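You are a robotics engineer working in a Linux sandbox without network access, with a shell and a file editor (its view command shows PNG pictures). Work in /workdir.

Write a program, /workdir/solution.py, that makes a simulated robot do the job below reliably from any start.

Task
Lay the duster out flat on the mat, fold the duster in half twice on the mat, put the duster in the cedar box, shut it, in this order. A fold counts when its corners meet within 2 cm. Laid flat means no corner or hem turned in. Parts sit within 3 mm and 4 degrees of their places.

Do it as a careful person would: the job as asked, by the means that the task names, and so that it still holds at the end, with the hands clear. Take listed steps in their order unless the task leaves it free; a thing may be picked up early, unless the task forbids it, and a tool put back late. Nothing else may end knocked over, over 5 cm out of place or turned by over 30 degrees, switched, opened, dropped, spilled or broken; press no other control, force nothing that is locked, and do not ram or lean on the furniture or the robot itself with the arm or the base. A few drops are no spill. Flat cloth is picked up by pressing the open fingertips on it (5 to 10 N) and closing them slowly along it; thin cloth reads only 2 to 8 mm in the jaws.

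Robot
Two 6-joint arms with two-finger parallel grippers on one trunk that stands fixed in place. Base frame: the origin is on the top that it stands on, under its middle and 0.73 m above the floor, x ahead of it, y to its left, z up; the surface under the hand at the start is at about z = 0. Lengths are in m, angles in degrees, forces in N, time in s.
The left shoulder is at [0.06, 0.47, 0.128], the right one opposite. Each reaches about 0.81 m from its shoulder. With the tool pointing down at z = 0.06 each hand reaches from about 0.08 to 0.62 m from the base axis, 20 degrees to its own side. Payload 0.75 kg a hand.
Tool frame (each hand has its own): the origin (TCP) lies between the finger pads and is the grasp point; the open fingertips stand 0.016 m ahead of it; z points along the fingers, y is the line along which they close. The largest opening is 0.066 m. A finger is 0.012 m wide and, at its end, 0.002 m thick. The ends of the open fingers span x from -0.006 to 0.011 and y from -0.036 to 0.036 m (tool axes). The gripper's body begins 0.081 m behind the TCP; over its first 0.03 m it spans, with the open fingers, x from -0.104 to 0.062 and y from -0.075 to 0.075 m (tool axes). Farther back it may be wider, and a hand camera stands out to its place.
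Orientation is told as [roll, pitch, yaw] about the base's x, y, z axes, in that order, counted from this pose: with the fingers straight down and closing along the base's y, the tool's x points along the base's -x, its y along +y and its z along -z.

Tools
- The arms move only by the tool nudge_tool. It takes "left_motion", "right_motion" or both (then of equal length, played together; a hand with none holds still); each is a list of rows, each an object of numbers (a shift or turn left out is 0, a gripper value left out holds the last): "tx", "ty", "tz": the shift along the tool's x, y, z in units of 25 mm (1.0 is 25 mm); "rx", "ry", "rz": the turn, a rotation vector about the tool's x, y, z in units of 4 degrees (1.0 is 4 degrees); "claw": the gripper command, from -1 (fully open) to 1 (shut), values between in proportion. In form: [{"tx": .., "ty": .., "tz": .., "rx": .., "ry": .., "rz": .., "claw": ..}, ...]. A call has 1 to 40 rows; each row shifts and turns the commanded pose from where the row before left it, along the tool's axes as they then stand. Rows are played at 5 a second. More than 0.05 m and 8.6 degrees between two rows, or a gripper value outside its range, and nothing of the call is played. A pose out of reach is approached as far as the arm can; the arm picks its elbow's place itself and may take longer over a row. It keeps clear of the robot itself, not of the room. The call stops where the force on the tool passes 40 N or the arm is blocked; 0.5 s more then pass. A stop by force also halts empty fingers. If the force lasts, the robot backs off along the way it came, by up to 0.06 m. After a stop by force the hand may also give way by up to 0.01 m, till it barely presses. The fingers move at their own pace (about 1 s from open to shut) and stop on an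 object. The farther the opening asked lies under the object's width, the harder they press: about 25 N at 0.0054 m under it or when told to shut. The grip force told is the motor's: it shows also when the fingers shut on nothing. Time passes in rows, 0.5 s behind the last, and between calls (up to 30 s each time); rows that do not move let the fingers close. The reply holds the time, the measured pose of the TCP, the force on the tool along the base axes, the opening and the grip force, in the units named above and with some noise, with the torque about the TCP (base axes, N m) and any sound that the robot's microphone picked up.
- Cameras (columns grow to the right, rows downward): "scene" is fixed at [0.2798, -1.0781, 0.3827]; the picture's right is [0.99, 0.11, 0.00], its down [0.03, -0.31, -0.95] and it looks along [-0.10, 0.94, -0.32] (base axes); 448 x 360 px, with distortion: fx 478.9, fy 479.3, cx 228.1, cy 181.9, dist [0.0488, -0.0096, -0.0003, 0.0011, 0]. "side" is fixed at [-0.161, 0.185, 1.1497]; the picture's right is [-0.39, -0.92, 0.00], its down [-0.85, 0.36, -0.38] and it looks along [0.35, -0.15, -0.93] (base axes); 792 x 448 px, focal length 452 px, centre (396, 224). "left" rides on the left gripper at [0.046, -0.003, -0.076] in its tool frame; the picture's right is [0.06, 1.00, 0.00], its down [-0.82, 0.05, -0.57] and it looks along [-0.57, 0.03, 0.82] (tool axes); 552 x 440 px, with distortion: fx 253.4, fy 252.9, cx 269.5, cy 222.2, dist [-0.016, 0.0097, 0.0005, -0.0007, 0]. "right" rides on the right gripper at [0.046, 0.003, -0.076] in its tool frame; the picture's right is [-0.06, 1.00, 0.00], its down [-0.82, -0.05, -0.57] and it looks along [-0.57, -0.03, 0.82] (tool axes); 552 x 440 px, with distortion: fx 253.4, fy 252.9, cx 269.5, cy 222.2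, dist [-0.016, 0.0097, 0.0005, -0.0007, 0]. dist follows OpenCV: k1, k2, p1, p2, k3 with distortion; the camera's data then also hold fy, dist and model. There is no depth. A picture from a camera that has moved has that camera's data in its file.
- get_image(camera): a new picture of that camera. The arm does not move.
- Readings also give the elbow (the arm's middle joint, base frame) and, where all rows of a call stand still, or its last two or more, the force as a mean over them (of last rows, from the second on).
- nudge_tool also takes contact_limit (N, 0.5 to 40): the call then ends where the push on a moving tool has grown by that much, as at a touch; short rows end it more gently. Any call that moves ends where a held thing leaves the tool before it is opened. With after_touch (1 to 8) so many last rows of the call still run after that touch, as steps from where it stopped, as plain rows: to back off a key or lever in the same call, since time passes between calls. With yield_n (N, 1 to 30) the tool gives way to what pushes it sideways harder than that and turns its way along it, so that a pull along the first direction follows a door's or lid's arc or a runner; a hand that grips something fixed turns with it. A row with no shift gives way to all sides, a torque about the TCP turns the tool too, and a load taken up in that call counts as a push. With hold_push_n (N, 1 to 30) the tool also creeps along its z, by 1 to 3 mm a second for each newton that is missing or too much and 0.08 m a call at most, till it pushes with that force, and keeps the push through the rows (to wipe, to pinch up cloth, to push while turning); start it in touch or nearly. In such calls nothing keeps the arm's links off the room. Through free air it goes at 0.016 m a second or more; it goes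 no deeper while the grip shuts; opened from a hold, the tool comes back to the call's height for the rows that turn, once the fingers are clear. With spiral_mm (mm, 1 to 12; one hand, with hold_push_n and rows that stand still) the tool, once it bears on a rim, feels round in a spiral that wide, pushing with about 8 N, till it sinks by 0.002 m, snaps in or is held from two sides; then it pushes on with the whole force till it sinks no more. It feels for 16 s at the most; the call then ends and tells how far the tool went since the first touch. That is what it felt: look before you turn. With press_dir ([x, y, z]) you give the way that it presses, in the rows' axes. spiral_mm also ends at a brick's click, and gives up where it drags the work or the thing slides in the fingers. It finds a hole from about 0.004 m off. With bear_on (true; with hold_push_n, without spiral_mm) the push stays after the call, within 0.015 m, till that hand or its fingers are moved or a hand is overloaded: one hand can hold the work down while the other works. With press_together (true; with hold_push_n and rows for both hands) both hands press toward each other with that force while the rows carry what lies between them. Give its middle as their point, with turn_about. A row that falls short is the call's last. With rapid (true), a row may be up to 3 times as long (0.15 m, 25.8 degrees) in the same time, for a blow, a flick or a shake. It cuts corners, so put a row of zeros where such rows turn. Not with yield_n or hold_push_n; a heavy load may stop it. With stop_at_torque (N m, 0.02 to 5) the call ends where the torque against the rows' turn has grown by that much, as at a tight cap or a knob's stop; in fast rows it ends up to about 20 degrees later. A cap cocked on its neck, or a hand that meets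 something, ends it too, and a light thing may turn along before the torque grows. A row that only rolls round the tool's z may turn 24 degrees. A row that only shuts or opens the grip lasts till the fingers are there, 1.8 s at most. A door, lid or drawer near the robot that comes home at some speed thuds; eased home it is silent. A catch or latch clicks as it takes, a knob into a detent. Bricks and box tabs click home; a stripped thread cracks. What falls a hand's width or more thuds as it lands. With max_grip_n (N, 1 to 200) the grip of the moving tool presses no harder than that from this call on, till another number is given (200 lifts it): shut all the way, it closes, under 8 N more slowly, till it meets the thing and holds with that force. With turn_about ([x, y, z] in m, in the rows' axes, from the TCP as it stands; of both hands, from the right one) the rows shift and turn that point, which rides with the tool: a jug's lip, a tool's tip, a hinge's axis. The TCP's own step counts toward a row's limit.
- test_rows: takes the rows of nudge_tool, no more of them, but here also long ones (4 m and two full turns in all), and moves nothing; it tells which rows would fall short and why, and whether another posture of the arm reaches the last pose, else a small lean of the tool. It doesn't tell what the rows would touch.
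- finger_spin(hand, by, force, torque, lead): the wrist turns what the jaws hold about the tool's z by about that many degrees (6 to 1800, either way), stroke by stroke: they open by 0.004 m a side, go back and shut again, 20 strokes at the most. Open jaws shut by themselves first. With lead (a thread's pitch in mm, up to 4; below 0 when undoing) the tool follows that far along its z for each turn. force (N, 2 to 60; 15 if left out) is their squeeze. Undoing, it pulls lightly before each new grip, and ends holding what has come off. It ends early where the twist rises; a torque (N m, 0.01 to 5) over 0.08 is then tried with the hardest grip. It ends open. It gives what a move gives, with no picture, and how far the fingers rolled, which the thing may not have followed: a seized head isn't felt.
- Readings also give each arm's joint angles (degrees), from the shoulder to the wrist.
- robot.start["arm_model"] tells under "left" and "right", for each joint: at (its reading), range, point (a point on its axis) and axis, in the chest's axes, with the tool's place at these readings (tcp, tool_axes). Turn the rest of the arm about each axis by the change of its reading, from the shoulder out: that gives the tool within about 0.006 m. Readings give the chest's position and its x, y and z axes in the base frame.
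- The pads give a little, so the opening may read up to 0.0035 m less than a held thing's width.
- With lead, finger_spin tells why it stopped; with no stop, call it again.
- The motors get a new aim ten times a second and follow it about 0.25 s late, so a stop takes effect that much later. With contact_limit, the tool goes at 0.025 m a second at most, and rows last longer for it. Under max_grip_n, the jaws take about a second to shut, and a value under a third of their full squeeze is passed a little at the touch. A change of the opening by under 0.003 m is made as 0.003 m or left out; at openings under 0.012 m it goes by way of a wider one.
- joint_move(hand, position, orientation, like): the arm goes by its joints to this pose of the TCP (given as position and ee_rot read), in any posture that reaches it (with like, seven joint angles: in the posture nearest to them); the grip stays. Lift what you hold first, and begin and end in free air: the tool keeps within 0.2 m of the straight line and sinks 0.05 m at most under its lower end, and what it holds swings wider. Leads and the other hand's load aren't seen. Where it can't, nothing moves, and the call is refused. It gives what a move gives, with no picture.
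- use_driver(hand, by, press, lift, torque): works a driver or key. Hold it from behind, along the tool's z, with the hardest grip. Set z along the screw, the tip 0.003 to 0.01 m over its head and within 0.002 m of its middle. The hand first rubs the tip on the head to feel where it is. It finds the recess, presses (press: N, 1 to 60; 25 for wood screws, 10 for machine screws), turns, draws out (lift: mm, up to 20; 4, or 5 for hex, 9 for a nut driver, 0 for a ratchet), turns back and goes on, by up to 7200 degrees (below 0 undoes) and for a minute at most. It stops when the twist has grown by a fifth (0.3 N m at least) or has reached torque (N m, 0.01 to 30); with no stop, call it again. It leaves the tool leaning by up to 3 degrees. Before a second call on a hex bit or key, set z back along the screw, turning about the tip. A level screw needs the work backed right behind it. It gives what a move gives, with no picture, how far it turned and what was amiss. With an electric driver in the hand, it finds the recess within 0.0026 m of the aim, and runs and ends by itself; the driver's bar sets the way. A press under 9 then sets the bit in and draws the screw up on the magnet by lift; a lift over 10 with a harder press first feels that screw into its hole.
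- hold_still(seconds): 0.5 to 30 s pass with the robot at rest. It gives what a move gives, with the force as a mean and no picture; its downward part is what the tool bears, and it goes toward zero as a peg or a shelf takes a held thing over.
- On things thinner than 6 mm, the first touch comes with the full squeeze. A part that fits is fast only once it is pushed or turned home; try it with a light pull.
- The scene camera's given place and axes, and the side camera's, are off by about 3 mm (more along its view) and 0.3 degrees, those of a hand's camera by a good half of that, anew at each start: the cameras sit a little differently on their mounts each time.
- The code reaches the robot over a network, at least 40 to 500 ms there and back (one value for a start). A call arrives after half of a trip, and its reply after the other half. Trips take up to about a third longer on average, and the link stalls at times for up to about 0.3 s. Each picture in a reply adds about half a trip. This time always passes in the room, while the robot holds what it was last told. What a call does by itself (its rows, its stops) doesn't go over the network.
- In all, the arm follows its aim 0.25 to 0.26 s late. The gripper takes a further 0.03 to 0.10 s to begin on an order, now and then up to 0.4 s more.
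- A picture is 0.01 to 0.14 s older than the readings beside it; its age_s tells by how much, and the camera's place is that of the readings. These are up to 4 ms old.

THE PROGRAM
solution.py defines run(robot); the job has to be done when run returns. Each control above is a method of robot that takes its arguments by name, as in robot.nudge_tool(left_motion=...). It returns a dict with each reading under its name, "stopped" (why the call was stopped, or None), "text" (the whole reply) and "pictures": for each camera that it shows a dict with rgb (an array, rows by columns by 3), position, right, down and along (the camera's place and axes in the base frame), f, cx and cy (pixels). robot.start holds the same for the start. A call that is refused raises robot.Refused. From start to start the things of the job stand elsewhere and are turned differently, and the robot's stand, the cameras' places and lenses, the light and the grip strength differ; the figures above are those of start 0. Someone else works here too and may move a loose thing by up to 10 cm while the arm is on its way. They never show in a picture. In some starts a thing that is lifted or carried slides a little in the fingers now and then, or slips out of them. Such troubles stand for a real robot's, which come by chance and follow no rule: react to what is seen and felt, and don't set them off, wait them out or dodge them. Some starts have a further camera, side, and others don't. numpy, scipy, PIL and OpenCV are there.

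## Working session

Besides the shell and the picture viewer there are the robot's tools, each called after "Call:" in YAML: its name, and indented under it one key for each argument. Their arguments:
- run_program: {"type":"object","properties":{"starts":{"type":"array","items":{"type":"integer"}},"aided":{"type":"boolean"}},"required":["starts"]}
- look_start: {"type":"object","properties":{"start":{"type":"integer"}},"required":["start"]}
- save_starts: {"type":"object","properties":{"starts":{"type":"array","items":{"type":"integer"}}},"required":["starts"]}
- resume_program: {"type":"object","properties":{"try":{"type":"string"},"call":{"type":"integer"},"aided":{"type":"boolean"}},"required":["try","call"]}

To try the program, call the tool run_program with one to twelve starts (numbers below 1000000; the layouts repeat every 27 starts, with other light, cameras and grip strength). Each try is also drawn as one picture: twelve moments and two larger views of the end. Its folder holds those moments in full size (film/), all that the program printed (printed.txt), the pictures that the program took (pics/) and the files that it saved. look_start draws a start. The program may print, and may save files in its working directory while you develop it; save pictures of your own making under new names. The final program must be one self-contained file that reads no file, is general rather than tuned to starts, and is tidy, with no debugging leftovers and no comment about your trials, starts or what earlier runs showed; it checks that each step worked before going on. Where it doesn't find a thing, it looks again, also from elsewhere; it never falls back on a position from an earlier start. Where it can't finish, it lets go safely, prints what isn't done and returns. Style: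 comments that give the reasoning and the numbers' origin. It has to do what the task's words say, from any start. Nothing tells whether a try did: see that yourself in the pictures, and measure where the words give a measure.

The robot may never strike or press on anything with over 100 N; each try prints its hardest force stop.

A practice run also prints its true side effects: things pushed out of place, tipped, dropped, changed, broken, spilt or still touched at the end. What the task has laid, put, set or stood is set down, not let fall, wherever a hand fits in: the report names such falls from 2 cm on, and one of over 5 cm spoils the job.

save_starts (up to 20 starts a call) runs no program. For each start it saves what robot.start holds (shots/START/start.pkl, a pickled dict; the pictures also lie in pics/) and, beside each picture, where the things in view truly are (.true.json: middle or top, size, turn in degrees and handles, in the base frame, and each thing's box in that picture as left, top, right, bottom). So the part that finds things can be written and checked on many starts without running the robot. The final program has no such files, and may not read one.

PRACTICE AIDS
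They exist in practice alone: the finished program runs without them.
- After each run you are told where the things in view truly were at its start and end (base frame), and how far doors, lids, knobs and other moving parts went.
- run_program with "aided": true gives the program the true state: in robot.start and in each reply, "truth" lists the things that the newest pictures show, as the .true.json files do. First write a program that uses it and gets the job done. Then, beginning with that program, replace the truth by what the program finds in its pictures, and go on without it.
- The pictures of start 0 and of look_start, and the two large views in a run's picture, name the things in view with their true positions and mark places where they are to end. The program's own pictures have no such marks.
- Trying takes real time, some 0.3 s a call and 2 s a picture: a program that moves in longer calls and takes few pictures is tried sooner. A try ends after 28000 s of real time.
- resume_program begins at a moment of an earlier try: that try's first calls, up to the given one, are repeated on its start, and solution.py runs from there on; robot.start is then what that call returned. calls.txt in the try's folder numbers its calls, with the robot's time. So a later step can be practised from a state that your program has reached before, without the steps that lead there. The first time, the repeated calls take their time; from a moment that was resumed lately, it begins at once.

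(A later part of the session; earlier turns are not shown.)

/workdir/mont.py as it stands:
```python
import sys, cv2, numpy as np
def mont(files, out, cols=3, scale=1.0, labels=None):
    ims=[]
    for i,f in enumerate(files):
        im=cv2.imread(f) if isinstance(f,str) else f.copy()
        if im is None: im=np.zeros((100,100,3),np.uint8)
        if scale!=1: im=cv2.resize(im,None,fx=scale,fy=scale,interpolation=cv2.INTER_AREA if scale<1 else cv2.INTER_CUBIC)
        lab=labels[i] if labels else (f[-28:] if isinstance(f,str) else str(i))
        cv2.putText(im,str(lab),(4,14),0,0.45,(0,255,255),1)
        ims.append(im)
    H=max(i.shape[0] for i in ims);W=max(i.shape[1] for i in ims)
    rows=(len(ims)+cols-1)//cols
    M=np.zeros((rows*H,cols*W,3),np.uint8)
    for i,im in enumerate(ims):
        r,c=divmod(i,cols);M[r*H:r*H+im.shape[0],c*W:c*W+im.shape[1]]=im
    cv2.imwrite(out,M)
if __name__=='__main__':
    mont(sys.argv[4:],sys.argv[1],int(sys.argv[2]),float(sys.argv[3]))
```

View /workdir/tmp/a.png

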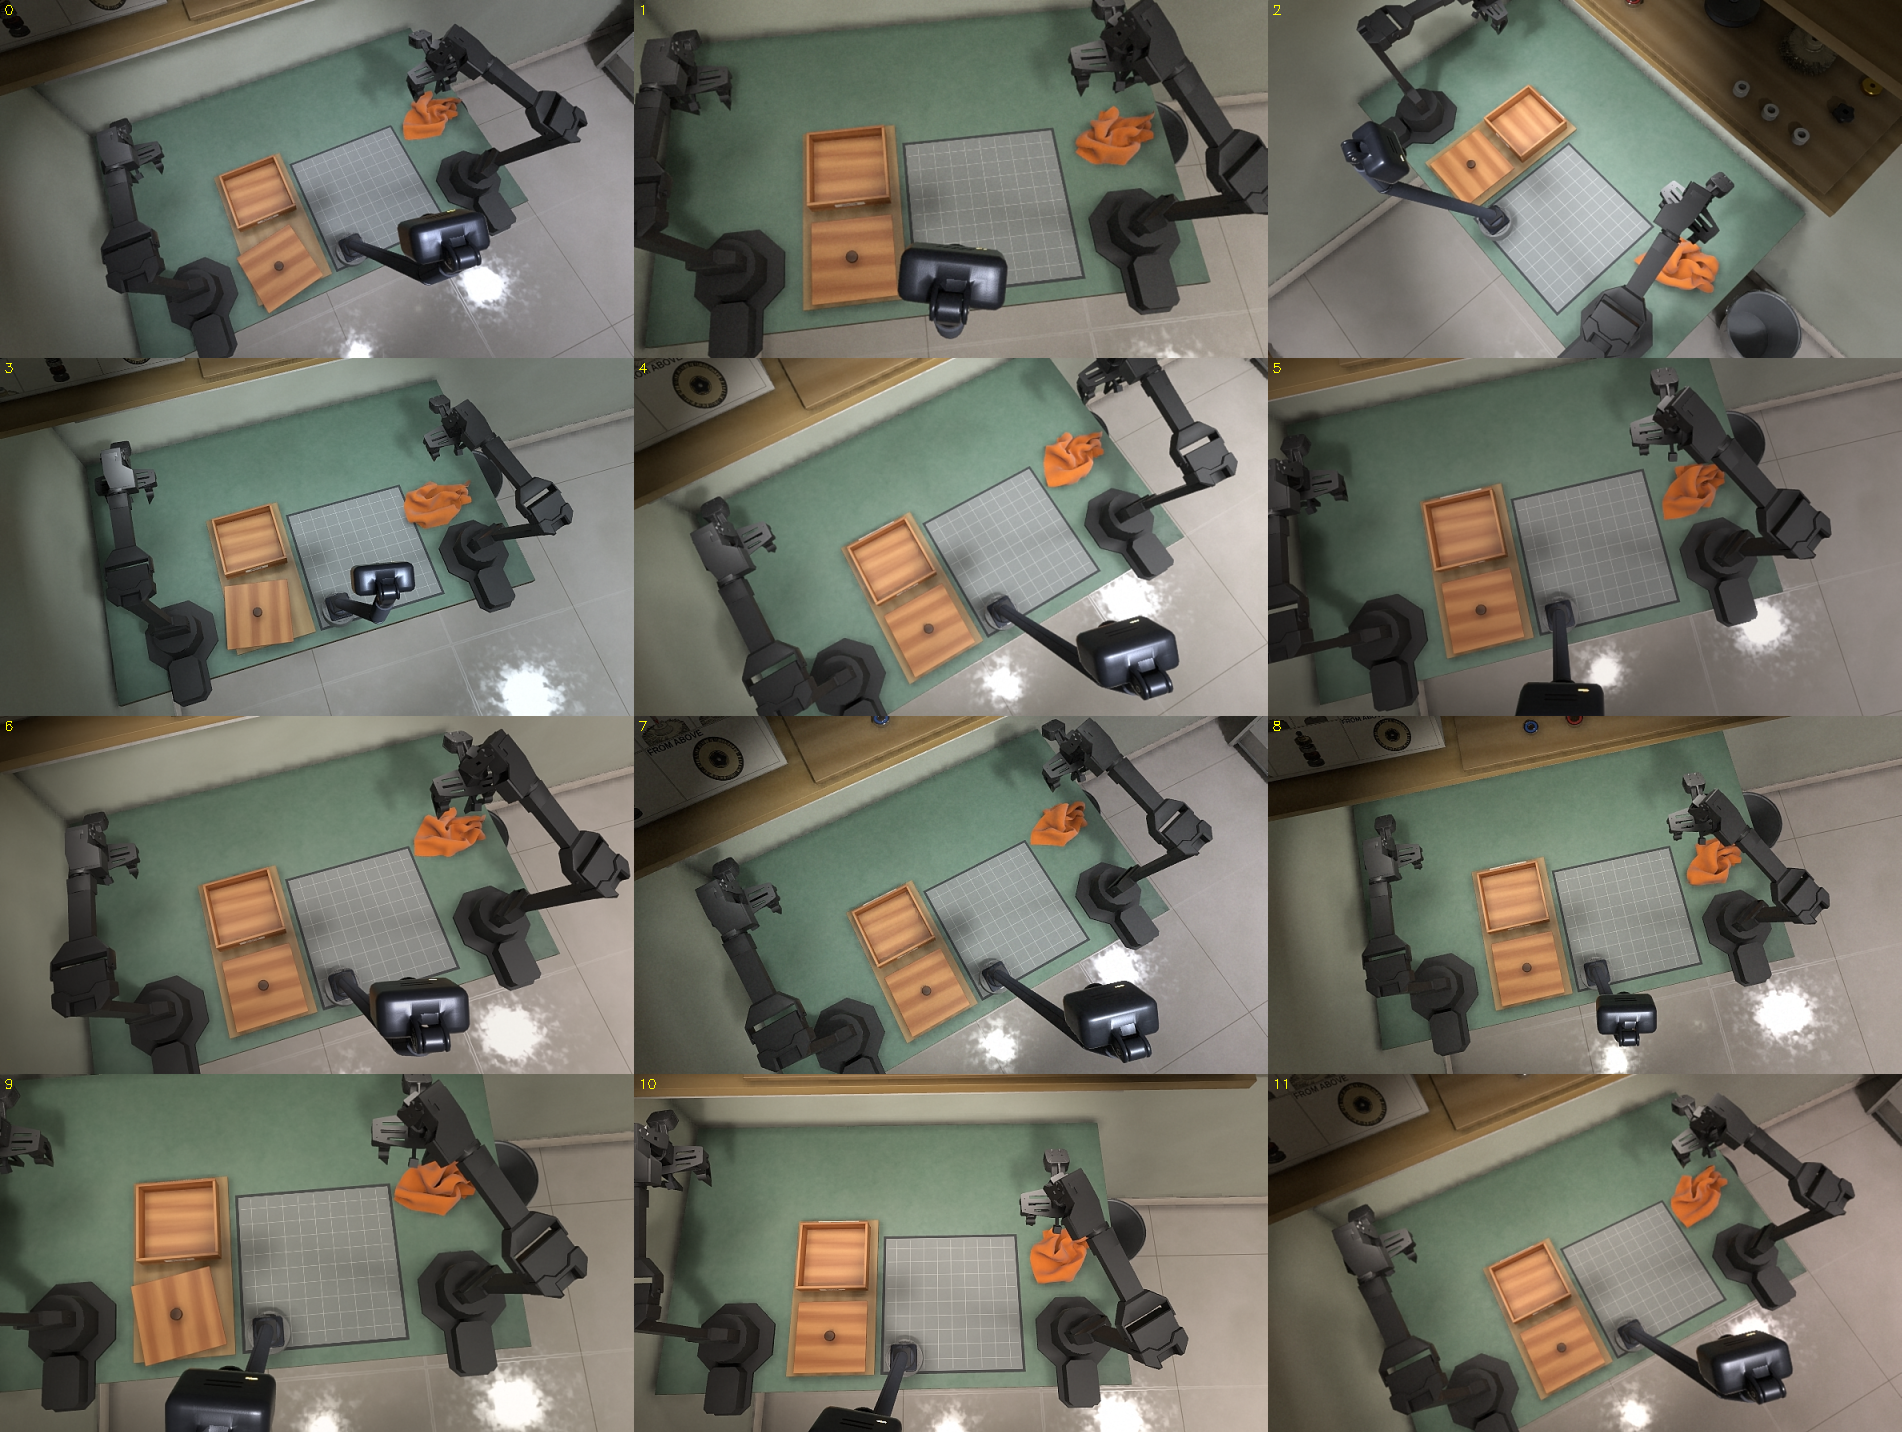

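View /workdir/tmp/b.png

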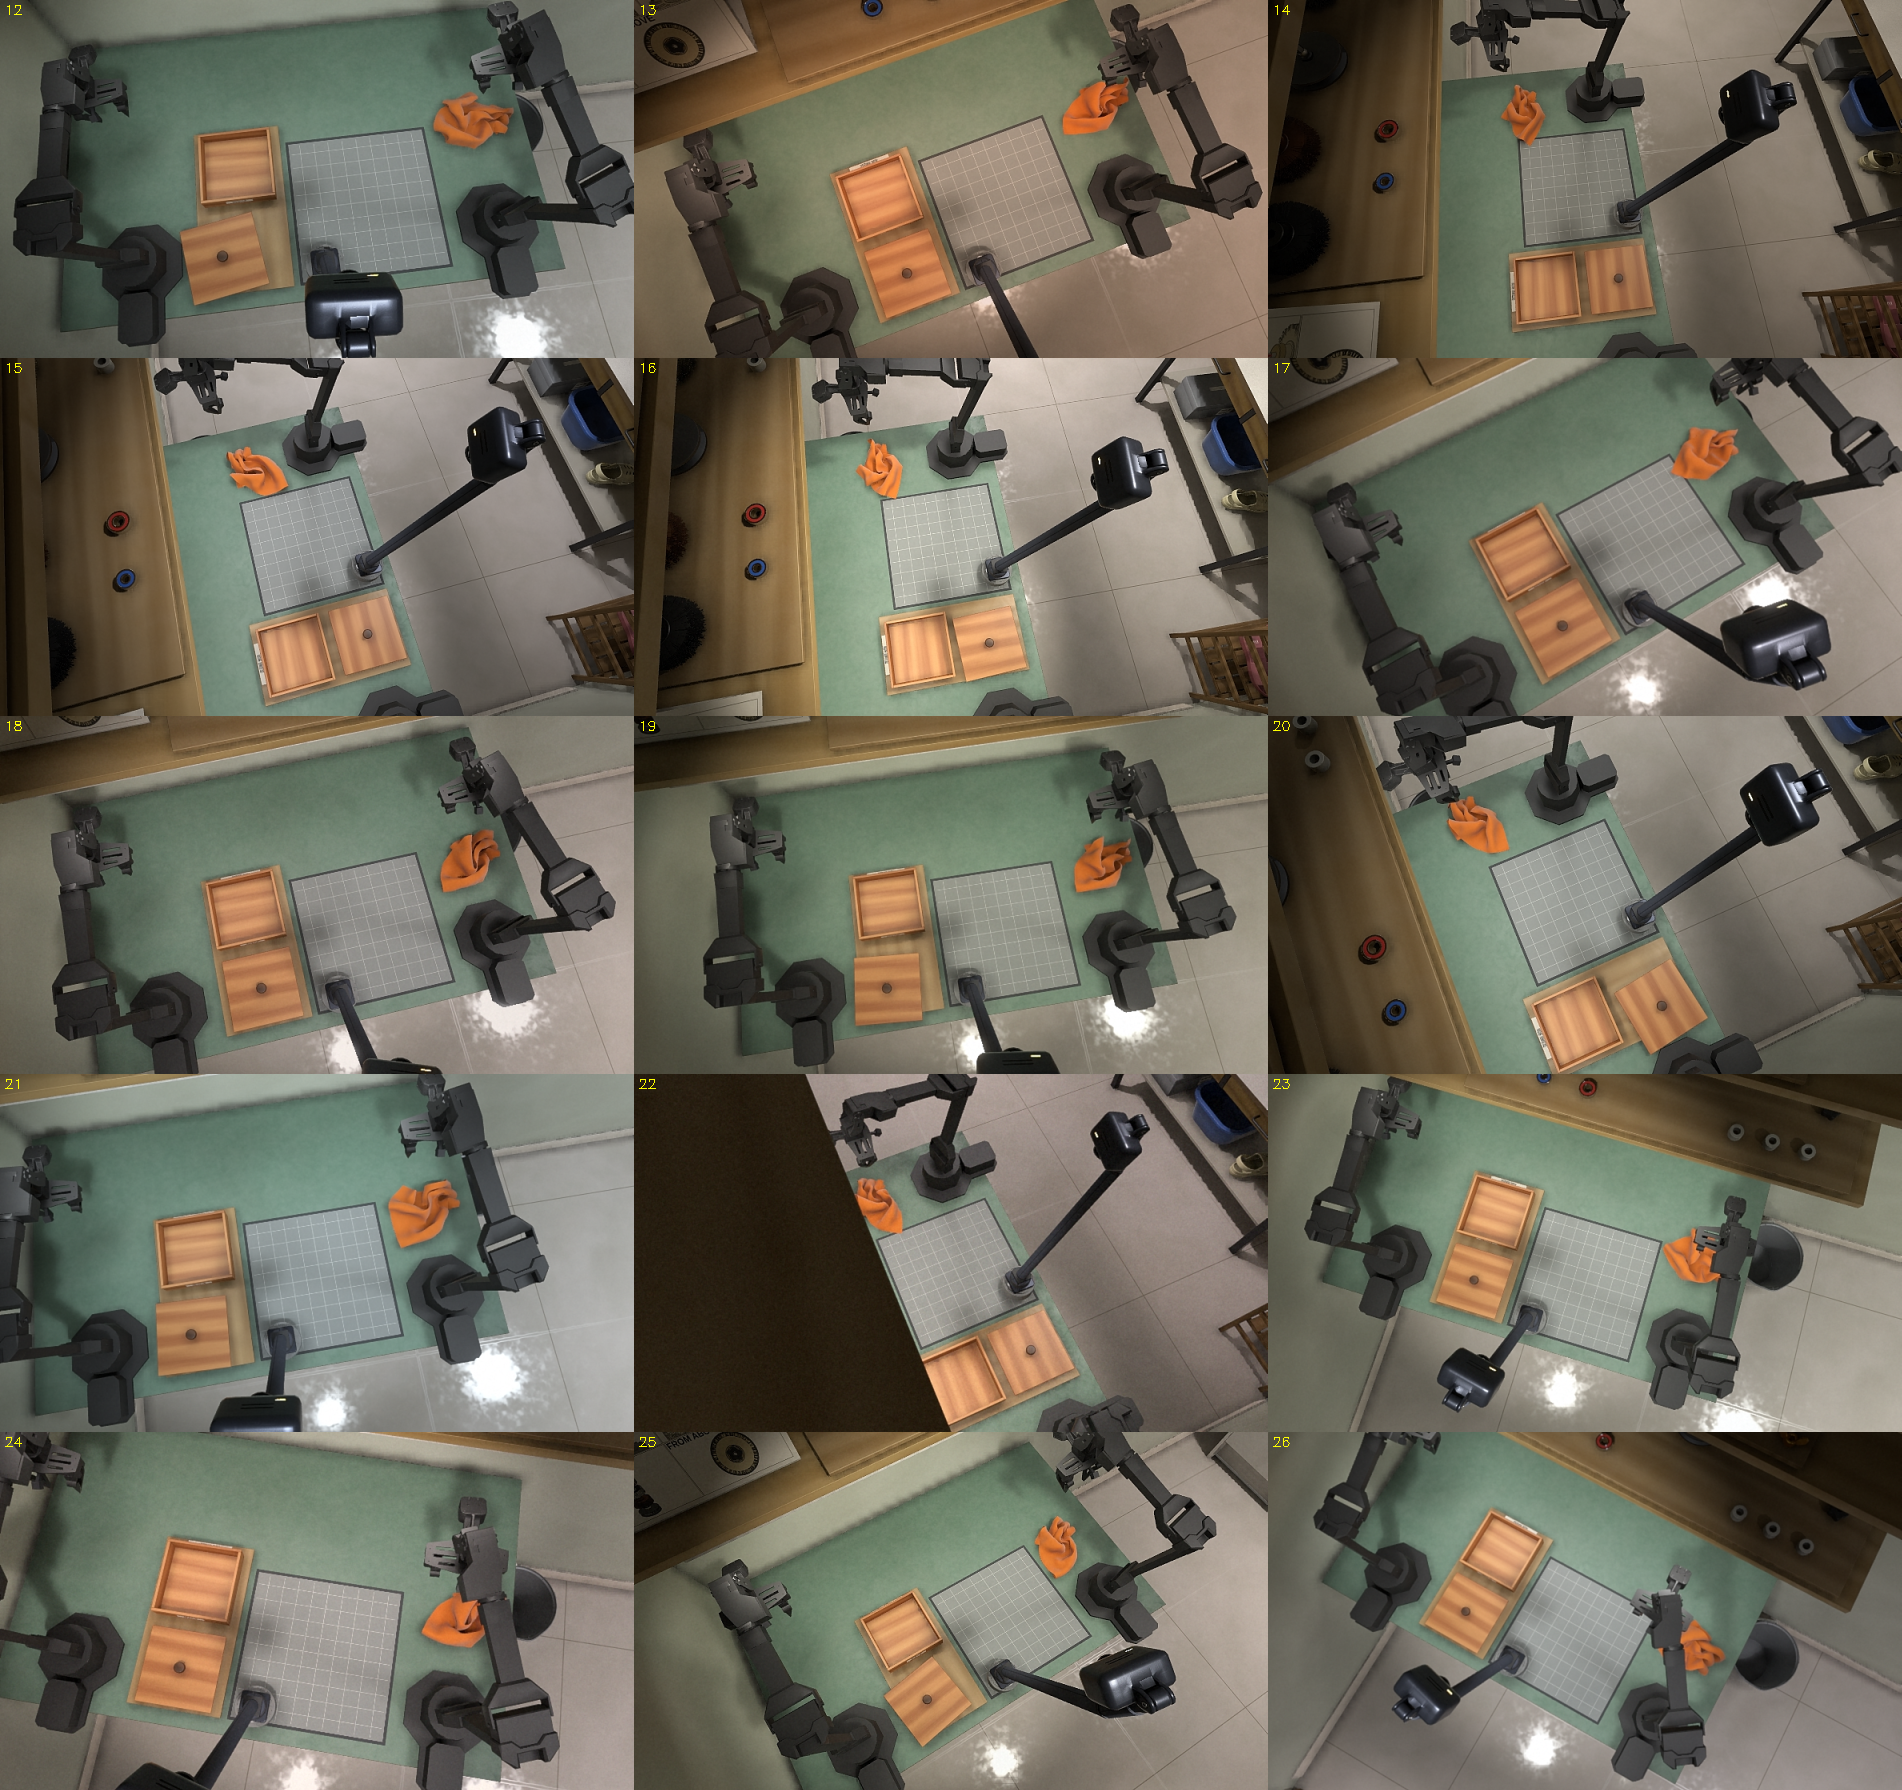

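```bash
cd /workdir; python3 - <<'E'
import json,pickle,glob
for i in range(40):
    th={}
    for f in glob.glob(f'shots/{i}/pics/*.true.json'):
        for t in json.load(open(f))['things']: th[t['name']]=t
    s=pickle.load(open(f'shots/{i}/start.pkl','rb'))
    print(i,list(s['pictures']), s['left_position'],s['right_position'], 'elb', s['arm_model']['left']['point'][1])
    for n,t in th.items():
        print('    ',n,{k:v for k,v in t.items() if k not in('name','box','corners','own_corners','tilt')})
    if i>12: break
E
```

```text
0 ['scene', 'right', 'left', 'side'] [0.395, 0.4699, 0.2033] [0.2666, -0.3228, 0.3168] elb [0.06, 0.47, 0.0]
     duster {'centre': [0.336, -0.489, 0.015], 'top_z': 0.054, 'lies_open': 0.36}
     mat {'top': [0.158, -0.131, 0.0], 'size': [0.4, 0.4], 'yaw': 90.0}
     duster box {'top': [0.288, 0.204, 0.017], 'size': [0.176, 0.176], 'yaw': -180.0}
     cedar lid {'centre': [0.04, 0.225, 0.027], 'size': [0.194, 0.194, 0.032], 'yaw': -79.0, 'foot_top_z': [0.011, 0.043]}
     cedar box {'centre': [0.288, 0.204, 0.035], 'size': [0.194, 0.194, 0.048], 'yaw': -90.0, 'foot_top_z': [0.011, 0.059]}
     cedar box job board {'centre': [0.183, 0.204, 0.006], 'size': [0.24, 0.45, 0.011], 'yaw': -90.0, 'foot_top_z': [0.0, 0.011]}
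1 ['scene', 'right', 'left', 'side'] [0.395, 0.47, 0.2033] [0.2551, -0.3319, 0.3602] elb [0.06, 0.47, 0.0]
     duster {'centre': [0.312, -0.491, 0.015], 'top_z': 0.052, 'lies_open': 0.3}
     mat {'top': [0.158, -0.131, 0.0], 'size': [0.4, 0.4], 'yaw': 90.0}
     duster box {'top': [0.288, 0.204, 0.017], 'size': [0.176, 0.176], 'yaw': -180.0}
     cedar lid {'centre': [0.063, 0.204, 0.027], 'size': [0.194, 0.194, 0.032], 'yaw': -90.0, 'foot_top_z': [0.011, 0.043]}
     cedar box {'centre': [0.288, 0.204, 0.035], 'size': [0.194, 0.194, 0.048], 'yaw': -90.0, 'foot_top_z': [0.011, 0.059]}
     cedar box job board {'centre': [0.183, 0.204, 0.006], 'size': [0.24, 0.45, 0.011], 'yaw': -90.0, 'foot_top_z': [0.0, 0.011]}
2 ['scene', 'right', 'left', 'side'] [0.3953, 0.4695, 0.2034] [0.2945, -0.4196, 0.3404] elb [0.06, 0.47, 0.0]
     duster {'centre': [0.329, -0.473, 0.015], 'top_z': 0.051, 'lies_open': 0.36}
     mat {'top': [0.158, -0.131, 0.0], 'size': [0.4, 0.4], 'yaw': 90.0}
     duster box {'top': [0.288, 0.204, 0.017], 'size': [0.176, 0.176], 'yaw': -180.0}
     cedar lid {'centre': [0.063, 0.204, 0.027], 'size': [0.194, 0.194, 0.032], 'yaw': -90.0, 'foot_top_z': [0.011, 0.043]}
     cedar box {'centre': [0.288, 0.204, 0.035], 'size': [0.194, 0.194, 0.048], 'yaw': -90.0, 'foot_top_z': [0.011, 0.059]}
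     cedar box job board {'centre': [0.183, 0.204, 0.006], 'size': [0.24, 0.45, 0.011], 'yaw': -90.0, 'foot_top_z': [0.0, 0.011]}
3 ['scene', 'right', 'left', 'side'] [0.3965, 0.4696, 0.2563] [0.2919, -0.4008, 0.2624] elb [0.06, 0.47, 0.0]
     duster {'centre': [0.256, -0.436, 0.015], 'top_z': 0.044, 'lies_open': 0.37}
     mat {'top': [0.158, -0.131, 0.0], 'size': [0.4, 0.4], 'yaw': 90.0}
     duster box {'top': [0.288, 0.204, 0.017], 'size': [0.176, 0.176], 'yaw': -180.0}
     cedar lid {'centre': [0.058, 0.235, 0.027], 'size': [0.194, 0.194, 0.032], 'yaw': 170.0, 'foot_top_z': [0.011, 0.043]}
     cedar box {'centre': [0.288, 0.204, 0.035], 'size': [0.194, 0.194, 0.048], 'yaw': -90.0, 'foot_top_z': [0.011, 0.059]}
     cedar box job board {'centre': [0.183, 0.204, 0.006], 'size': [0.24, 0.45, 0.011], 'yaw': -90.0, 'foot_top_z': [0.0, 0.011]}
4 ['scene', 'right', 'left', 'side'] [0.3961, 0.4713, 0.2664] [0.3621, -0.4787, 0.2727] elb [0.06, 0.47, 0.0]
     duster {'centre': [0.315, -0.477, 0.016], 'top_z': 0.053, 'lies_open': 0.36}
     mat {'top': [0.158, -0.131, 0.0], 'size': [0.4, 0.4], 'yaw': 90.0}
     duster box {'top': [0.288, 0.204, 0.017], 'size': [0.176, 0.176], 'yaw': -180.0}
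     cedar lid {'centre': [0.063, 0.204, 0.027], 'size': [0.194, 0.194, 0.032], 'yaw': -90.0, 'foot_top_z': [0.011, 0.043]}
     cedar box {'centre': [0.288, 0.204, 0.035], 'size': [0.194, 0.194, 0.048], 'yaw': -90.0, 'foot_top_z': [0.011, 0.059]}
     cedar box job board {'centre': [0.183, 0.204, 0.006], 'size': [0.24, 0.45, 0.011], 'yaw': -90.0, 'foot_top_z': [0.0, 0.011]}
5 ['scene', 'right', 'left', 'side'] [0.3952, 0.4705, 0.2032] [0.2858, -0.3064, 0.3421] elb [0.06, 0.47, 0.0]
     duster {'centre': [0.269, -0.467, 0.017], 'top_z': 0.057, 'lies_open': 0.3}
     mat {'top': [0.158, -0.131, 0.0], 'size': [0.4, 0.4], 'yaw': 90.0}
     duster box {'top': [0.288, 0.204, 0.017], 'size': [0.176, 0.176], 'yaw': -180.0}
     cedar lid {'centre': [0.063, 0.204, 0.027], 'size': [0.194, 0.194, 0.032], 'yaw': -90.0, 'foot_top_z': [0.011, 0.043]}
     cedar box {'centre': [0.288, 0.204, 0.035], 'size': [0.194, 0.194, 0.048], 'yaw': -90.0, 'foot_top_z': [0.011, 0.059]}
     cedar box job board {'centre': [0.183, 0.204, 0.006], 'size': [0.24, 0.45, 0.011], 'yaw': -90.0, 'foot_top_z': [0.0, 0.011]}
6 ['scene', 'right', 'left', 'side'] [0.3949, 0.4695, 0.2028] [0.2649, -0.3244, 0.3592] elb [0.06, 0.47, 0.0]
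     duster {'centre': [0.362, -0.477, 0.016], 'top_z': 0.052, 'lies_open': 0.36}
     mat {'top': [0.158, -0.131, 0.0], 'size': [0.4, 0.4], 'yaw': 90.0}
     duster box {'top': [0.288, 0.204, 0.017], 'size': [0.176, 0.176], 'yaw': -180.0}
     cedar lid {'centre': [0.063, 0.204, 0.027], 'size': [0.194, 0.194, 0.032], 'yaw': -90.0, 'foot_top_z': [0.011, 0.043]}
     cedar box {'centre': [0.288, 0.204, 0.035], 'size': [0.194, 0.194, 0.048], 'yaw': -90.0, 'foot_top_z': [0.011, 0.059]}
     cedar box job board {'centre': [0.183, 0.204, 0.006], 'size': [0.24, 0.45, 0.011], 'yaw': -90.0, 'foot_top_z': [0.0, 0.011]}
7 ['scene', 'right', 'left', 'side'] [0.3962, 0.4708, 0.2835] [0.3675, -0.3922, 0.2891] elb [0.06, 0.47, 0.0]
     duster {'centre': [0.351, -0.476, 0.016], 'top_z': 0.053, 'lies_open': 0.33}
     mat {'top': [0.158, -0.131, 0.0], 'size': [0.4, 0.4], 'yaw': 90.0}
     duster box {'top': [0.288, 0.204, 0.017], 'size': [0.176, 0.176], 'yaw': -180.0}
     cedar lid {'centre': [0.063, 0.204, 0.027], 'size': [0.194, 0.194, 0.032], 'yaw': -90.0, 'foot_top_z': [0.011, 0.043]}
     cedar box {'centre': [0.288, 0.204, 0.035], 'size': [0.194, 0.194, 0.048], 'yaw': -90.0, 'foot_top_z': [0.011, 0.059]}
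     cedar box job board {'centre': [0.183, 0.204, 0.006], 'size': [0.24, 0.45, 0.011], 'yaw': -90.0, 'foot_top_z': [0.0, 0.011]}
8 ['scene', 'right', 'left', 'side'] [0.3949, 0.4712, 0.2029] [0.2818, -0.31, 0.3277] elb [0.06, 0.47, 0.0]
     duster {'centre': [0.274, -0.461, 0.017], 'top_z': 0.052, 'lies_open': 0.29}
     mat {'top': [0.158, -0.131, 0.0], 'size': [0.4, 0.4], 'yaw': 90.0}
     duster box {'top': [0.288, 0.204, 0.017], 'size': [0.176, 0.176], 'yaw': -180.0}
     cedar lid {'centre': [0.063, 0.204, 0.027], 'size': [0.194, 0.194, 0.032], 'yaw': -90.0, 'foot_top_z': [0.011, 0.043]}
     cedar box {'centre': [0.288, 0.204, 0.035], 'size': [0.194, 0.194, 0.048], 'yaw': -90.0, 'foot_top_z': [0.011, 0.059]}
     cedar box job board {'centre': [0.183, 0.204, 0.006], 'size': [0.24, 0.45, 0.011], 'yaw': -90.0, 'foot_top_z': [0.0, 0.011]}
9 ['scene', 'right', 'left', 'side'] [0.3955, 0.471, 0.2031] [0.2877, -0.3041, 0.3181] elb [0.06, 0.47, 0.0]
     duster {'centre': [0.342, -0.465, 0.016], 'top_z': 0.053, 'lies_open': 0.34}
     mat {'top': [0.158, -0.131, 0.0], 'size': [0.4, 0.4], 'yaw': 90.0}
     duster box {'top': [0.288, 0.204, 0.017], 'size': [0.176, 0.176], 'yaw': -180.0}
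     cedar lid {'centre': [0.061, 0.214, 0.027], 'size': [0.194, 0.194, 0.032], 'yaw': -170.0, 'foot_top_z': [0.011, 0.043]}
     cedar box {'centre': [0.288, 0.204, 0.035], 'size': [0.194, 0.194, 0.048], 'yaw': -90.0, 'foot_top_z': [0.011, 0.059]}
     cedar box job board {'centre': [0.183, 0.204, 0.006], 'size': [0.24, 0.45, 0.011], 'yaw': -90.0, 'foot_top_z': [0.0, 0.011]}
10 ['scene', 'right', 'left', 'side'] [0.3969, 0.4704, 0.3023] [0.2869, -0.3507, 0.3085] elb [0.06, 0.47, 0.0]
     duster {'centre': [0.309, -0.472, 0.016], 'top_z': 0.049, 'lies_open': 0.35}
     mat {'top': [0.158, -0.131, 0.0], 'size': [0.4, 0.4], 'yaw': 90.0}
     duster box {'top': [0.288, 0.204, 0.017], 'size': [0.176, 0.176], 'yaw': -180.0}
     cedar lid {'centre': [0.063, 0.204, 0.027], 'size': [0.194, 0.194, 0.032], 'yaw': -90.0, 'foot_top_z': [0.011, 0.043]}
     cedar box {'centre': [0.288, 0.204, 0.035], 'size': [0.194, 0.194, 0.048], 'yaw': -90.0, 'foot_top_z': [0.011, 0.059]}
11 ['scene', 'right', 'left', 'side'] [0.3968, 0.4694, 0.2983] [0.3209, -0.3351, 0.3045] elb [0.06, 0.47, 0.0]
     duster {'centre': [0.321, -0.462, 0.014], 'top_z': 0.048, 'lies_open': 0.39}
     mat {'top': [0.158, -0.131, 0.0], 'size': [0.4, 0.4], 'yaw': 90.0}
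     duster box {'top': [0.288, 0.204, 0.017], 'size': [0.176, 0.176], 'yaw': -180.0}
     cedar lid {'centre': [0.063, 0.204, 0.027], 'size': [0.194, 0.194, 0.032], 'yaw': -90.0, 'foot_top_z': [0.011, 0.043]}
     cedar box {'centre': [0.288, 0.204, 0.035], 'size': [0.194, 0.194, 0.048], 'yaw': -90.0, 'foot_top_z': [0.011, 0.059]}
     cedar box job board {'centre': [0.183, 0.204, 0.006], 'size': [0.24, 0.45, 0.011], 'yaw': -90.0, 'foot_top_z': [0.0, 0.011]}
12 ['scene', 'right', 'left', 'side'] [0.3958, 0.4709, 0.2038] [0.2887, -0.3977, 0.3389] elb [0.06, 0.47, 0.0]
     duster {'centre': [0.358, -0.476, 0.015], 'top_z': 0.048, 'lies_open': 0.35}
     mat {'top': [0.158, -0.131, 0.0], 'size': [0.4, 0.4], 'yaw': 90.0}
     duster box {'top': [0.288, 0.204, 0.017], 'size': [0.176, 0.176], 'yaw': -180.0}
     cedar lid {'centre': [0.052, 0.257, 0.027], 'size': [0.194, 0.194, 0.032], 'yaw': -81.0, 'foot_top_z': [0.011, 0.043]}
     cedar box {'centre': [0.288, 0.204, 0.035], 'size': [0.194, 0.194, 0.048], 'yaw': -90.0, 'foot_top_z': [0.011, 0.059]}
     cedar box job board {'centre': [0.183, 0.204, 0.006], 'size': [0.24, 0.45, 0.011], 'yaw': -90.0, 'foot_top_z': [0.0, 0.011]}
13 ['scene', 'right', 'left', 'side'] [0.3962, 0.4714, 0.2639] [0.3313, -0.4547, 0.2683] elb [0.06, 0.47, 0.0]
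     duster {'centre': [0.327, -0.502, 0.016], 'top_z': 0.05, 'lies_open': 0.3}
     mat {'top': [0.158, -0.131, 0.0], 'size': [0.4, 0.4], 'yaw': 90.0}
     duster box {'top': [0.288, 0.204, 0.017], 'size': [0.176, 0.176], 'yaw': -180.0}
     cedar lid {'centre': [0.063, 0.204, 0.027], 'size': [0.194, 0.194, 0.032], 'yaw': -90.0, 'foot_top_z': [0.011, 0.043]}
     cedar box {'centre': [0.288, 0.204, 0.035], 'size': [0.194, 0.194, 0.048], 'yaw': -90.0, 'foot_top_z': [0.011, 0.059]}
     cedar box job board {'centre': [0.183, 0.204, 0.006], 'size': [0.24, 0.45, 0.011], 'yaw': -90.0, 'foot_top_z': [0.0, 0.011]}
```

```bash
cd /workdir; python3 - <<'E'
import json,pickle,glob, numpy as np
for i in range(40):
    th={}
    for f in glob.glob(f'shots/{i}/pics/*.true.json'):
        for t in json.load(open(f))['things']: th[t['name']]=t
    s=pickle.load(open(f'shots/{i}/start.pkl','rb'))
    d=th['duster']
    print(i,len(s['pictures']),'scene',s['pictures']['scene']['position'],s['pictures']['scene']['f'],s['pictures']['scene']['rgb'].shape[:2],s['pictures']['right']['f'],s['pictures']['right']['rgb'].shape[:2], 'mat',th.get('mat',{}).get('top'),'box',th['cedar box']['centre'],'lid',th['cedar lid']['centre'],th['cedar lid']['yaw'])
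    print('      ',d['centre'],d['own_corners'])
from mont import mont
mont([f'shots/{i}/pics/000_scene.png' for i in range(0,20)],'tmp/a.png',4,1,list(range(20)))
mont([f'shots/{i}/pics/000_right.png' for i in range(0,12)],'tmp/b.png',4,0.9,list(range(12)))
E
```

```text
0 4 scene [ 0.2798 -1.0781  0.3827] 478.9 (360, 448) 253.4 (440, 552) mat [0.158, -0.131, 0.0] box [0.288, 0.204, 0.035] lid [0.04, 0.225, 0.027] -79.0
       [0.336, -0.489, 0.015] [[0.339, -0.611, 0.025], [0.289, -0.561, 0.018], [0.284, -0.347, 0.003], [0.419, -0.525, 0.023]]
1 4 scene [ 0.5167 -1.0138  0.3979] 424.9 (360, 448) 253.4 (440, 552) mat [0.158, -0.131, 0.0] box [0.288, 0.204, 0.035] lid [0.063, 0.204, 0.027] -90.0
       [0.312, -0.491, 0.015] [[0.369, -0.597, 0.02], [0.293, -0.578, 0.011], [0.278, -0.372, 0.007], [0.392, -0.494, 0.021]]
2 4 scene [ 0.5196 -1.3612  0.5215] 478.9 (360, 448) 253.4 (440, 552) mat [0.158, -0.131, 0.0] box [0.288, 0.204, 0.035] lid [0.063, 0.204, 0.027] -90.0
       [0.329, -0.473, 0.015] [[0.402, -0.538, 0.001], [0.339, -0.585, 0.001], [0.266, -0.367, 0.001], [0.412, -0.475, 0.01]]
3 4 scene [ 0.4709 -1.3584  0.5916] 478.9 (360, 448) 253.4 (440, 552) mat [0.158, -0.131, 0.0] box [0.288, 0.204, 0.035] lid [0.058, 0.235, 0.027] 170.0
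       [0.256, -0.436, 0.015] [[0.297, -0.559, 0.019], [0.223, -0.532, 0.011], [0.224, -0.326, 0.001], [0.337, -0.433, 0.005]]
4 4 scene [ 0.5079 -1.3826  0.4679] 478.9 (360, 448) 253.4 (440, 552) mat [0.158, -0.131, 0.0] box [0.288, 0.204, 0.035] lid [0.063, 0.204, 0.027] -90.0
       [0.315, -0.477, 0.016] [[0.343, -0.598, 0.016], [0.271, -0.555, 0.014], [0.281, -0.35, 0.001], [0.397, -0.494, 0.014]]
5 4 scene [ 0.278  -1.0676  0.4231] 436.3 (360, 448) 253.4 (440, 552) mat [0.158, -0.131, 0.0] box [0.288, 0.204, 0.035] lid [0.063, 0.204, 0.027] -90.0
       [0.269, -0.467, 0.017] [[0.33, -0.558, 0.006], [0.255, -0.539, 0.025], [0.195, -0.348, 0.003], [0.332, -0.5, 0.007]]
6 4 scene [ 0.448  -1.0174  0.4755] 385.8 (360, 448) 253.4 (440, 552) mat [0.158, -0.131, 0.0] box [0.288, 0.204, 0.035] lid [0.063, 0.204, 0.027] -90.0
       [0.362, -0.477, 0.016] [[0.387, -0.596, 0.019], [0.314, -0.568, 0.001], [0.321, -0.334, 0.002], [0.436, -0.508, 0.023]]
7 4 scene [ 0.4203 -1.0537  0.398 ] 458.4 (360, 448) 253.4 (440, 552) mat [0.158, -0.131, 0.0] box [0.288, 0.204, 0.035] lid [0.063, 0.204, 0.027] -90.0
       [0.351, -0.476, 0.016] [[0.375, -0.588, 0.01], [0.303, -0.555, 0.001], [0.333, -0.337, 0.002], [0.419, -0.521, 0.001]]
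8 4 scene [ 0.503  -1.3418  0.6037] 478.9 (360, 448) 253.4 (440, 552) mat [0.158, -0.131, 0.0] box [0.288, 0.204, 0.035] lid [0.063, 0.204, 0.027] -90.0
       [0.274, -0.461, 0.017] [[0.328, -0.56, 0.017], [0.246, -0.534, 0.019], [0.228, -0.346, 0.001], [0.35, -0.488, 0.007]]
9 4 scene [ 0.6281 -0.8993  0.583 ] 352.0 (360, 448) 253.4 (440, 552) mat [0.158, -0.131, 0.0] box [0.288, 0.204, 0.035] lid [0.061, 0.214, 0.027] -170.0
       [0.342, -0.465, 0.016] [[0.372, -0.58, 0.001], [0.302, -0.533, 0.019], [0.314, -0.334, 0.001], [0.422, -0.498, 0.019]]
10 4 scene [ 0.4121 -1.0244  0.5236] 375.0 (360, 448) 253.4 (440, 552) mat [0.158, -0.131, 0.0] box [0.288, 0.204, 0.035] lid [0.063, 0.204, 0.027] -90.0
       [0.309, -0.472, 0.016] [[0.397, -0.526, 0.001], [0.317, -0.566, 0.006], [0.237, -0.391, 0.001], [0.382, -0.445, 0.026]]
11 4 scene [ 0.3593 -1.0588  0.4489] 428.5 (360, 448) 253.4 (440, 552) mat [0.158, -0.131, 0.0] box [0.288, 0.204, 0.035] lid [0.063, 0.204, 0.027] -90.0
       [0.321, -0.462, 0.014] [[0.391, -0.529, 0.002], [0.306, -0.563, 0.009], [0.26, -0.354, 0.001], [0.405, -0.44, 0.008]]
12 4 scene [ 0.3843 -1.0096  0.5508] 365.8 (360, 448) 253.4 (440, 552) mat [0.158, -0.131, 0.0] box [0.288, 0.204, 0.035] lid [0.052, 0.257, 0.027] -81.0
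       [0.358, -0.476, 0.015] [[0.383, -0.591, 0.008], [0.306, -0.552, 0.011], [0.347, -0.374, 0.001], [0.45, -0.487, 0.004]]
13 4 scene [ 0.2044 -1.3762  0.6525] 478.9 (360, 448) 253.4 (440, 552) mat [0.158, -0.131, 0.0] box [0.288, 0.204, 0.035] lid [0.063, 0.204, 0.027] -90.0
       [0.327, -0.502, 0.016] [[0.377, -0.602, 0.019], [0.304, -0.578, 0.021], [0.279, -0.366, 0.007], [0.383, -0.542, 0.007]]
14 4 scene [ 0.3174 -1.0141  0.5735] 351.0 (360, 448) 253.4 (440, 552) mat [0.158, -0.131, 0.0] box [0.288, 0.204, 0.035] lid [0.063, 0.204, 0.027] -90.0
       [0.326, -0.438, 0.015] [[0.351, -0.555, 0.01], [0.274, -0.51, 0.013], [0.313, -0.298, 0.001], [0.373, -0.49, 0.018]]
15 4 scene [ 0.0448 -1.6958  0.9111] 478.9 (360, 448) 253.4 (440, 552) mat [0.158, -0.131, 0.0] box [0.288, 0.204, 0.035] lid [0.063, 0.204, 0.027] -90.0
       [0.287, -0.439, 0.016] [[0.363, -0.498, 0.006], [0.277, -0.523, 0.014], [0.204, -0.346, 0.001], [0.366, -0.43, 0.024]]
16 4 scene [ 0.2111 -1.029   0.5823] 373.5 (360, 448) 253.4 (440, 552) mat [0.158, -0.131, 0.0] box [0.288, 0.204, 0.035] lid [0.07, 0.223, 0.027] -177.0
       [0.342, -0.458, 0.015] [[0.375, -0.571, 0.02], [0.308, -0.536, 0.023], [0.301, -0.324, 0.002], [0.433, -0.457, 0.003]]
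17 4 scene [ 0.298  -1.4276  0.4275] 478.9 (360, 448) 253.4 (440, 552) mat [0.158, -0.131, 0.0] box [0.288, 0.204, 0.035] lid [0.063, 0.204, 0.027] -90.0
       [0.308, -0.434, 0.017] [[0.316, -0.546, 0.025], [0.256, -0.515, 0.001], [0.301, -0.297, 0.006], [0.353, -0.496, 0.001]]
18 4 scene [ 0.3865 -1.0315  0.4953] 391.8 (360, 448) 253.4 (440, 552) mat [0.158, -0.131, 0.0] box [0.288, 0.204, 0.035] lid [0.063, 0.204, 0.027] -90.0
       [0.299, -0.485, 0.015] [[0.365, -0.578, 0.002], [0.283, -0.563, 0.02], [0.234, -0.374, 0.001], [0.375, -0.504, 0.009]]
19 4 scene [ 0.0104 -1.0487  0.4988] 460.0 (360, 448) 253.4 (440, 552) mat [0.158, -0.131, 0.0] box [0.288, 0.204, 0.035] lid [0.04, 0.24, 0.027] 86.0
       [0.322, -0.495, 0.016] [[0.39, -0.594, 0.019], [0.312, -0.576, 0.017], [0.273, -0.39, 0.001], [0.407, -0.506, 0.023]]
20 4 scene [ 0.4773 -1.3402  0.6287] 478.9 (360, 448) 253.4 (440, 552) mat [0.158, -0.131, 0.0] box [0.288, 0.204, 0.035] lid [0.052, 0.259, 0.027] -83.0
       [0.349, -0.484, 0.016] [[0.405, -0.562, 0.004], [0.318, -0.561, 0.019], [0.277, -0.356, 0.005], [0.425, -0.522, 0.008]]
21 4 scene [ 0.593  -0.9465  0.5147] 433.9 (360, 448) 253.4 (440, 552) mat [0.158, -0.131, 0.0] box [0.288, 0.204, 0.035] lid [0.058, 0.239, 0.027] -92.0
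       [0.311, -0.474, 0.015] [[0.384, -0.542, 0.001], [0.298, -0.567, 0.012], [0.238, -0.379, 0.001], [0.396, -0.423, 0.001]]
22 4 scene [ 0.5209 -1.6801  0.8599] 478.9 (360, 448) 253.4 (440, 552) mat [0.158, -0.131, 0.0] box [0.288, 0.204, 0.035] lid [0.063, 0.204, 0.027] -90.0
       [0.309, -0.457, 0.018] [[0.336, -0.562, 0.001], [0.257, -0.524, 0.014], [0.269, -0.316, 0.002], [0.378, -0.503, 0.034]]
23 4 scene [ 0.099  -1.0568  0.4995] 478.9 (360, 448) 253.4 (440, 552) mat [0.158, -0.131, 0.0] box [0.288, 0.204, 0.035] lid [0.063, 0.204, 0.027] -90.0
       [0.336, -0.464, 0.016] [[0.354, -0.586, 0.021], [0.281, -0.553, 0.001], [0.337, -0.335, 0.001], [0.428, -0.484, 0.001]]
24 4 scene [-0.2006 -1.6751  0.8943] 478.9 (360, 448) 253.4 (440, 552) mat [0.158, -0.131, 0.0] box [0.288, 0.204, 0.035] lid [0.063, 0.204, 0.027] -90.0
       [0.316, -0.509, 0.017] [[0.38, -0.598, 0.005], [0.292, -0.585, 0.023], [0.265, -0.394, 0.001], [0.387, -0.537, 0.008]]
25 4 scene [ 0.1566 -1.0684  0.4891] 422.4 (360, 448) 253.4 (440, 552) mat [0.158, -0.131, 0.0] box [0.288, 0.204, 0.035] lid [0.058, 0.241, 0.027] -81.0
       [0.299, -0.437, 0.016] [[0.384, -0.487, 0.001], [0.305, -0.522, 0.006], [0.206, -0.349, 0.001], [0.382, -0.432, 0.008]]
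26 4 scene [ 0.5426 -1.0204  0.3837] 444.1 (360, 448) 253.4 (440, 552) mat [0.158, -0.131, 0.0] box [0.288, 0.204, 0.035] lid [0.063, 0.204, 0.027] -90.0
       [0.314, -0.468, 0.015] [[0.335, -0.584, 0.003], [0.255, -0.55, 0.001], [0.303, -0.322, 0.002], [0.37, -0.518, 0.003]]
27 4 scene [ 0.6201 -0.8946  0.6001] 351.3 (360, 448) 253.4 (440, 552) mat [0.158, -0.131, 0.0] box [0.288, 0.204, 0.035] lid [0.04, 0.225, 0.027] -79.0
       [0.335, -0.489, 0.015] [[0.339, -0.611, 0.025], [0.289, -0.561, 0.018], [0.284, -0.347, 0.003], [0.419, -0.525, 0.023]]
28 4 scene [ 0.2937 -1.0371  0.5378] 452.0 (360, 448) 253.4 (440, 552) mat [0.158, -0.131, 0.0] box [0.288, 0.204, 0.035] lid [0.063, 0.204, 0.027] -90.0
       [0.311, -0.491, 0.015] [[0.369, -0.597, 0.02], [0.292, -0.579, 0.011], [0.278, -0.372, 0.007], [0.391, -0.494, 0.021]]
29 4 scene [-0.138  -1.3398  0.6601] 478.9 (360, 448) 253.4 (440, 552) mat [0.158, -0.131, 0.0] box [0.288, 0.204, 0.035] lid [0.063, 0.204, 0.027] -90.0
       [0.329, -0.473, 0.015] [[0.402, -0.538, 0.001], [0.339, -0.585, 0.001], [0.266, -0.367, 0.001], [0.412, -0.475, 0.01]]
30 4 scene [ 0.4776 -1.3748  0.5108] 478.9 (360, 448) 253.4 (440, 552) mat [0.158, -0.131, 0.0] box [0.288, 0.204, 0.035] lid [0.058, 0.235, 0.027] 170.0
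       [0.257, -0.436, 0.015] [[0.298, -0.559, 0.019], [0.223, -0.531, 0.011], [0.224, -0.326, 0.001], [0.337, -0.433, 0.005]]
31 4 scene [ 0.367  -1.3369  0.6995] 478.9 (360, 448) 253.4 (440, 552) mat [0.158, -0.131, 0.0] box [0.288, 0.204, 0.035] lid [0.063, 0.204, 0.027] -90.0
       [0.315, -0.478, 0.016] [[0.342, -0.598, 0.016], [0.271, -0.555, 0.014], [0.281, -0.35, 0.001], [0.397, -0.494, 0.014]]
32 4 scene [-0.0814 -1.3637  0.6402] 478.9 (360, 448) 253.4 (440, 552) mat [0.158, -0.131, 0.0] box [0.288, 0.204, 0.035] lid [0.063, 0.204, 0.027] -90.0
       [0.269, -0.467, 0.017] [[0.33, -0.558, 0.006], [0.255, -0.539, 0.025], [0.195, -0.348, 0.003], [0.332, -0.5, 0.007]]
33 4 scene [ 0.3785 -1.3393  0.6884] 478.9 (360, 448) 253.4 (440, 552) mat [0.158, -0.131, 0.0] box [0.288, 0.204, 0.035] lid [0.063, 0.204, 0.027] -90.0
       [0.362, -0.478, 0.016] [[0.387, -0.596, 0.019], [0.314, -0.569, 0.001], [0.321, -0.334, 0.002], [0.436, -0.509, 0.023]]
34 4 scene [ 0.0796 -1.4168  0.4903] 478.9 (360, 448) 253.4 (440, 552) mat [0.158, -0.131, 0.0] box [0.288, 0.204, 0.035] lid [0.063, 0.204, 0.027] -90.0
       [0.351, -0.476, 0.016] [[0.375, -0.588, 0.01], [0.303, -0.555, 0.001], [0.333, -0.337, 0.002], [0.419, -0.521, 0.001]]
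35 4 scene [ 0.1727 -1.3976  0.5728] 478.9 (360, 448) 253.4 (440, 552) mat [0.158, -0.131, 0.0] box [0.288, 0.204, 0.035] lid [0.063, 0.204, 0.027] -90.0
       [0.274, -0.461, 0.017] [[0.328, -0.56, 0.017], [0.246, -0.534, 0.019], [0.228, -0.346, 0.001], [0.35, -0.488, 0.007]]
36 4 scene [-0.1104 -1.735   0.7677] 478.9 (360, 448) 253.4 (440, 552) mat [0.158, -0.131, 0.0] box [0.288, 0.204, 0.035] lid [0.061, 0.214, 0.027] -170.0
       [0.342, -0.465, 0.016] [[0.371, -0.58, 0.001], [0.302, -0.533, 0.019], [0.314, -0.334, 0.001], [0.421, -0.499, 0.019]]
37 4 scene [ 0.2578 -1.0426  0.5447] 389.8 (360, 448) 253.4 (440, 552) mat [0.158, -0.131, 0.0] box [0.288, 0.204, 0.035] lid [0.063, 0.204, 0.027] -90.0
       [0.309, -0.472, 0.016] [[0.397, -0.526, 0.001], [0.317, -0.566, 0.006], [0.237, -0.391, 0.001], [0.382, -0.445, 0.026]]
38 4 scene [ 0.6271 -0.9745  0.3469] 463.9 (360, 448) 253.4 (440, 552) mat [0.158, -0.131, 0.0] box [0.288, 0.204, 0.035] lid [0.063, 0.204, 0.027] -90.0
       [0.321, -0.462, 0.014] [[0.391, -0.529, 0.002], [0.306, -0.563, 0.009], [0.26, -0.354, 0.001], [0.405, -0.44, 0.008]]
39 4 scene [ 0.3768 -0.9944  0.5923] 351.7 (360, 448) 253.4 (440, 552) mat [0.158, -0.131, 0.0] box [0.288, 0.204, 0.035] lid [0.052, 0.257, 0.027] -81.0
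       [0.358, -0.476, 0.015] [[0.383, -0.591, 0.008], [0.306, -0.552, 0.011], [0.347, -0.374, 0.001], [0.45, -0.487, 0.004]]
```

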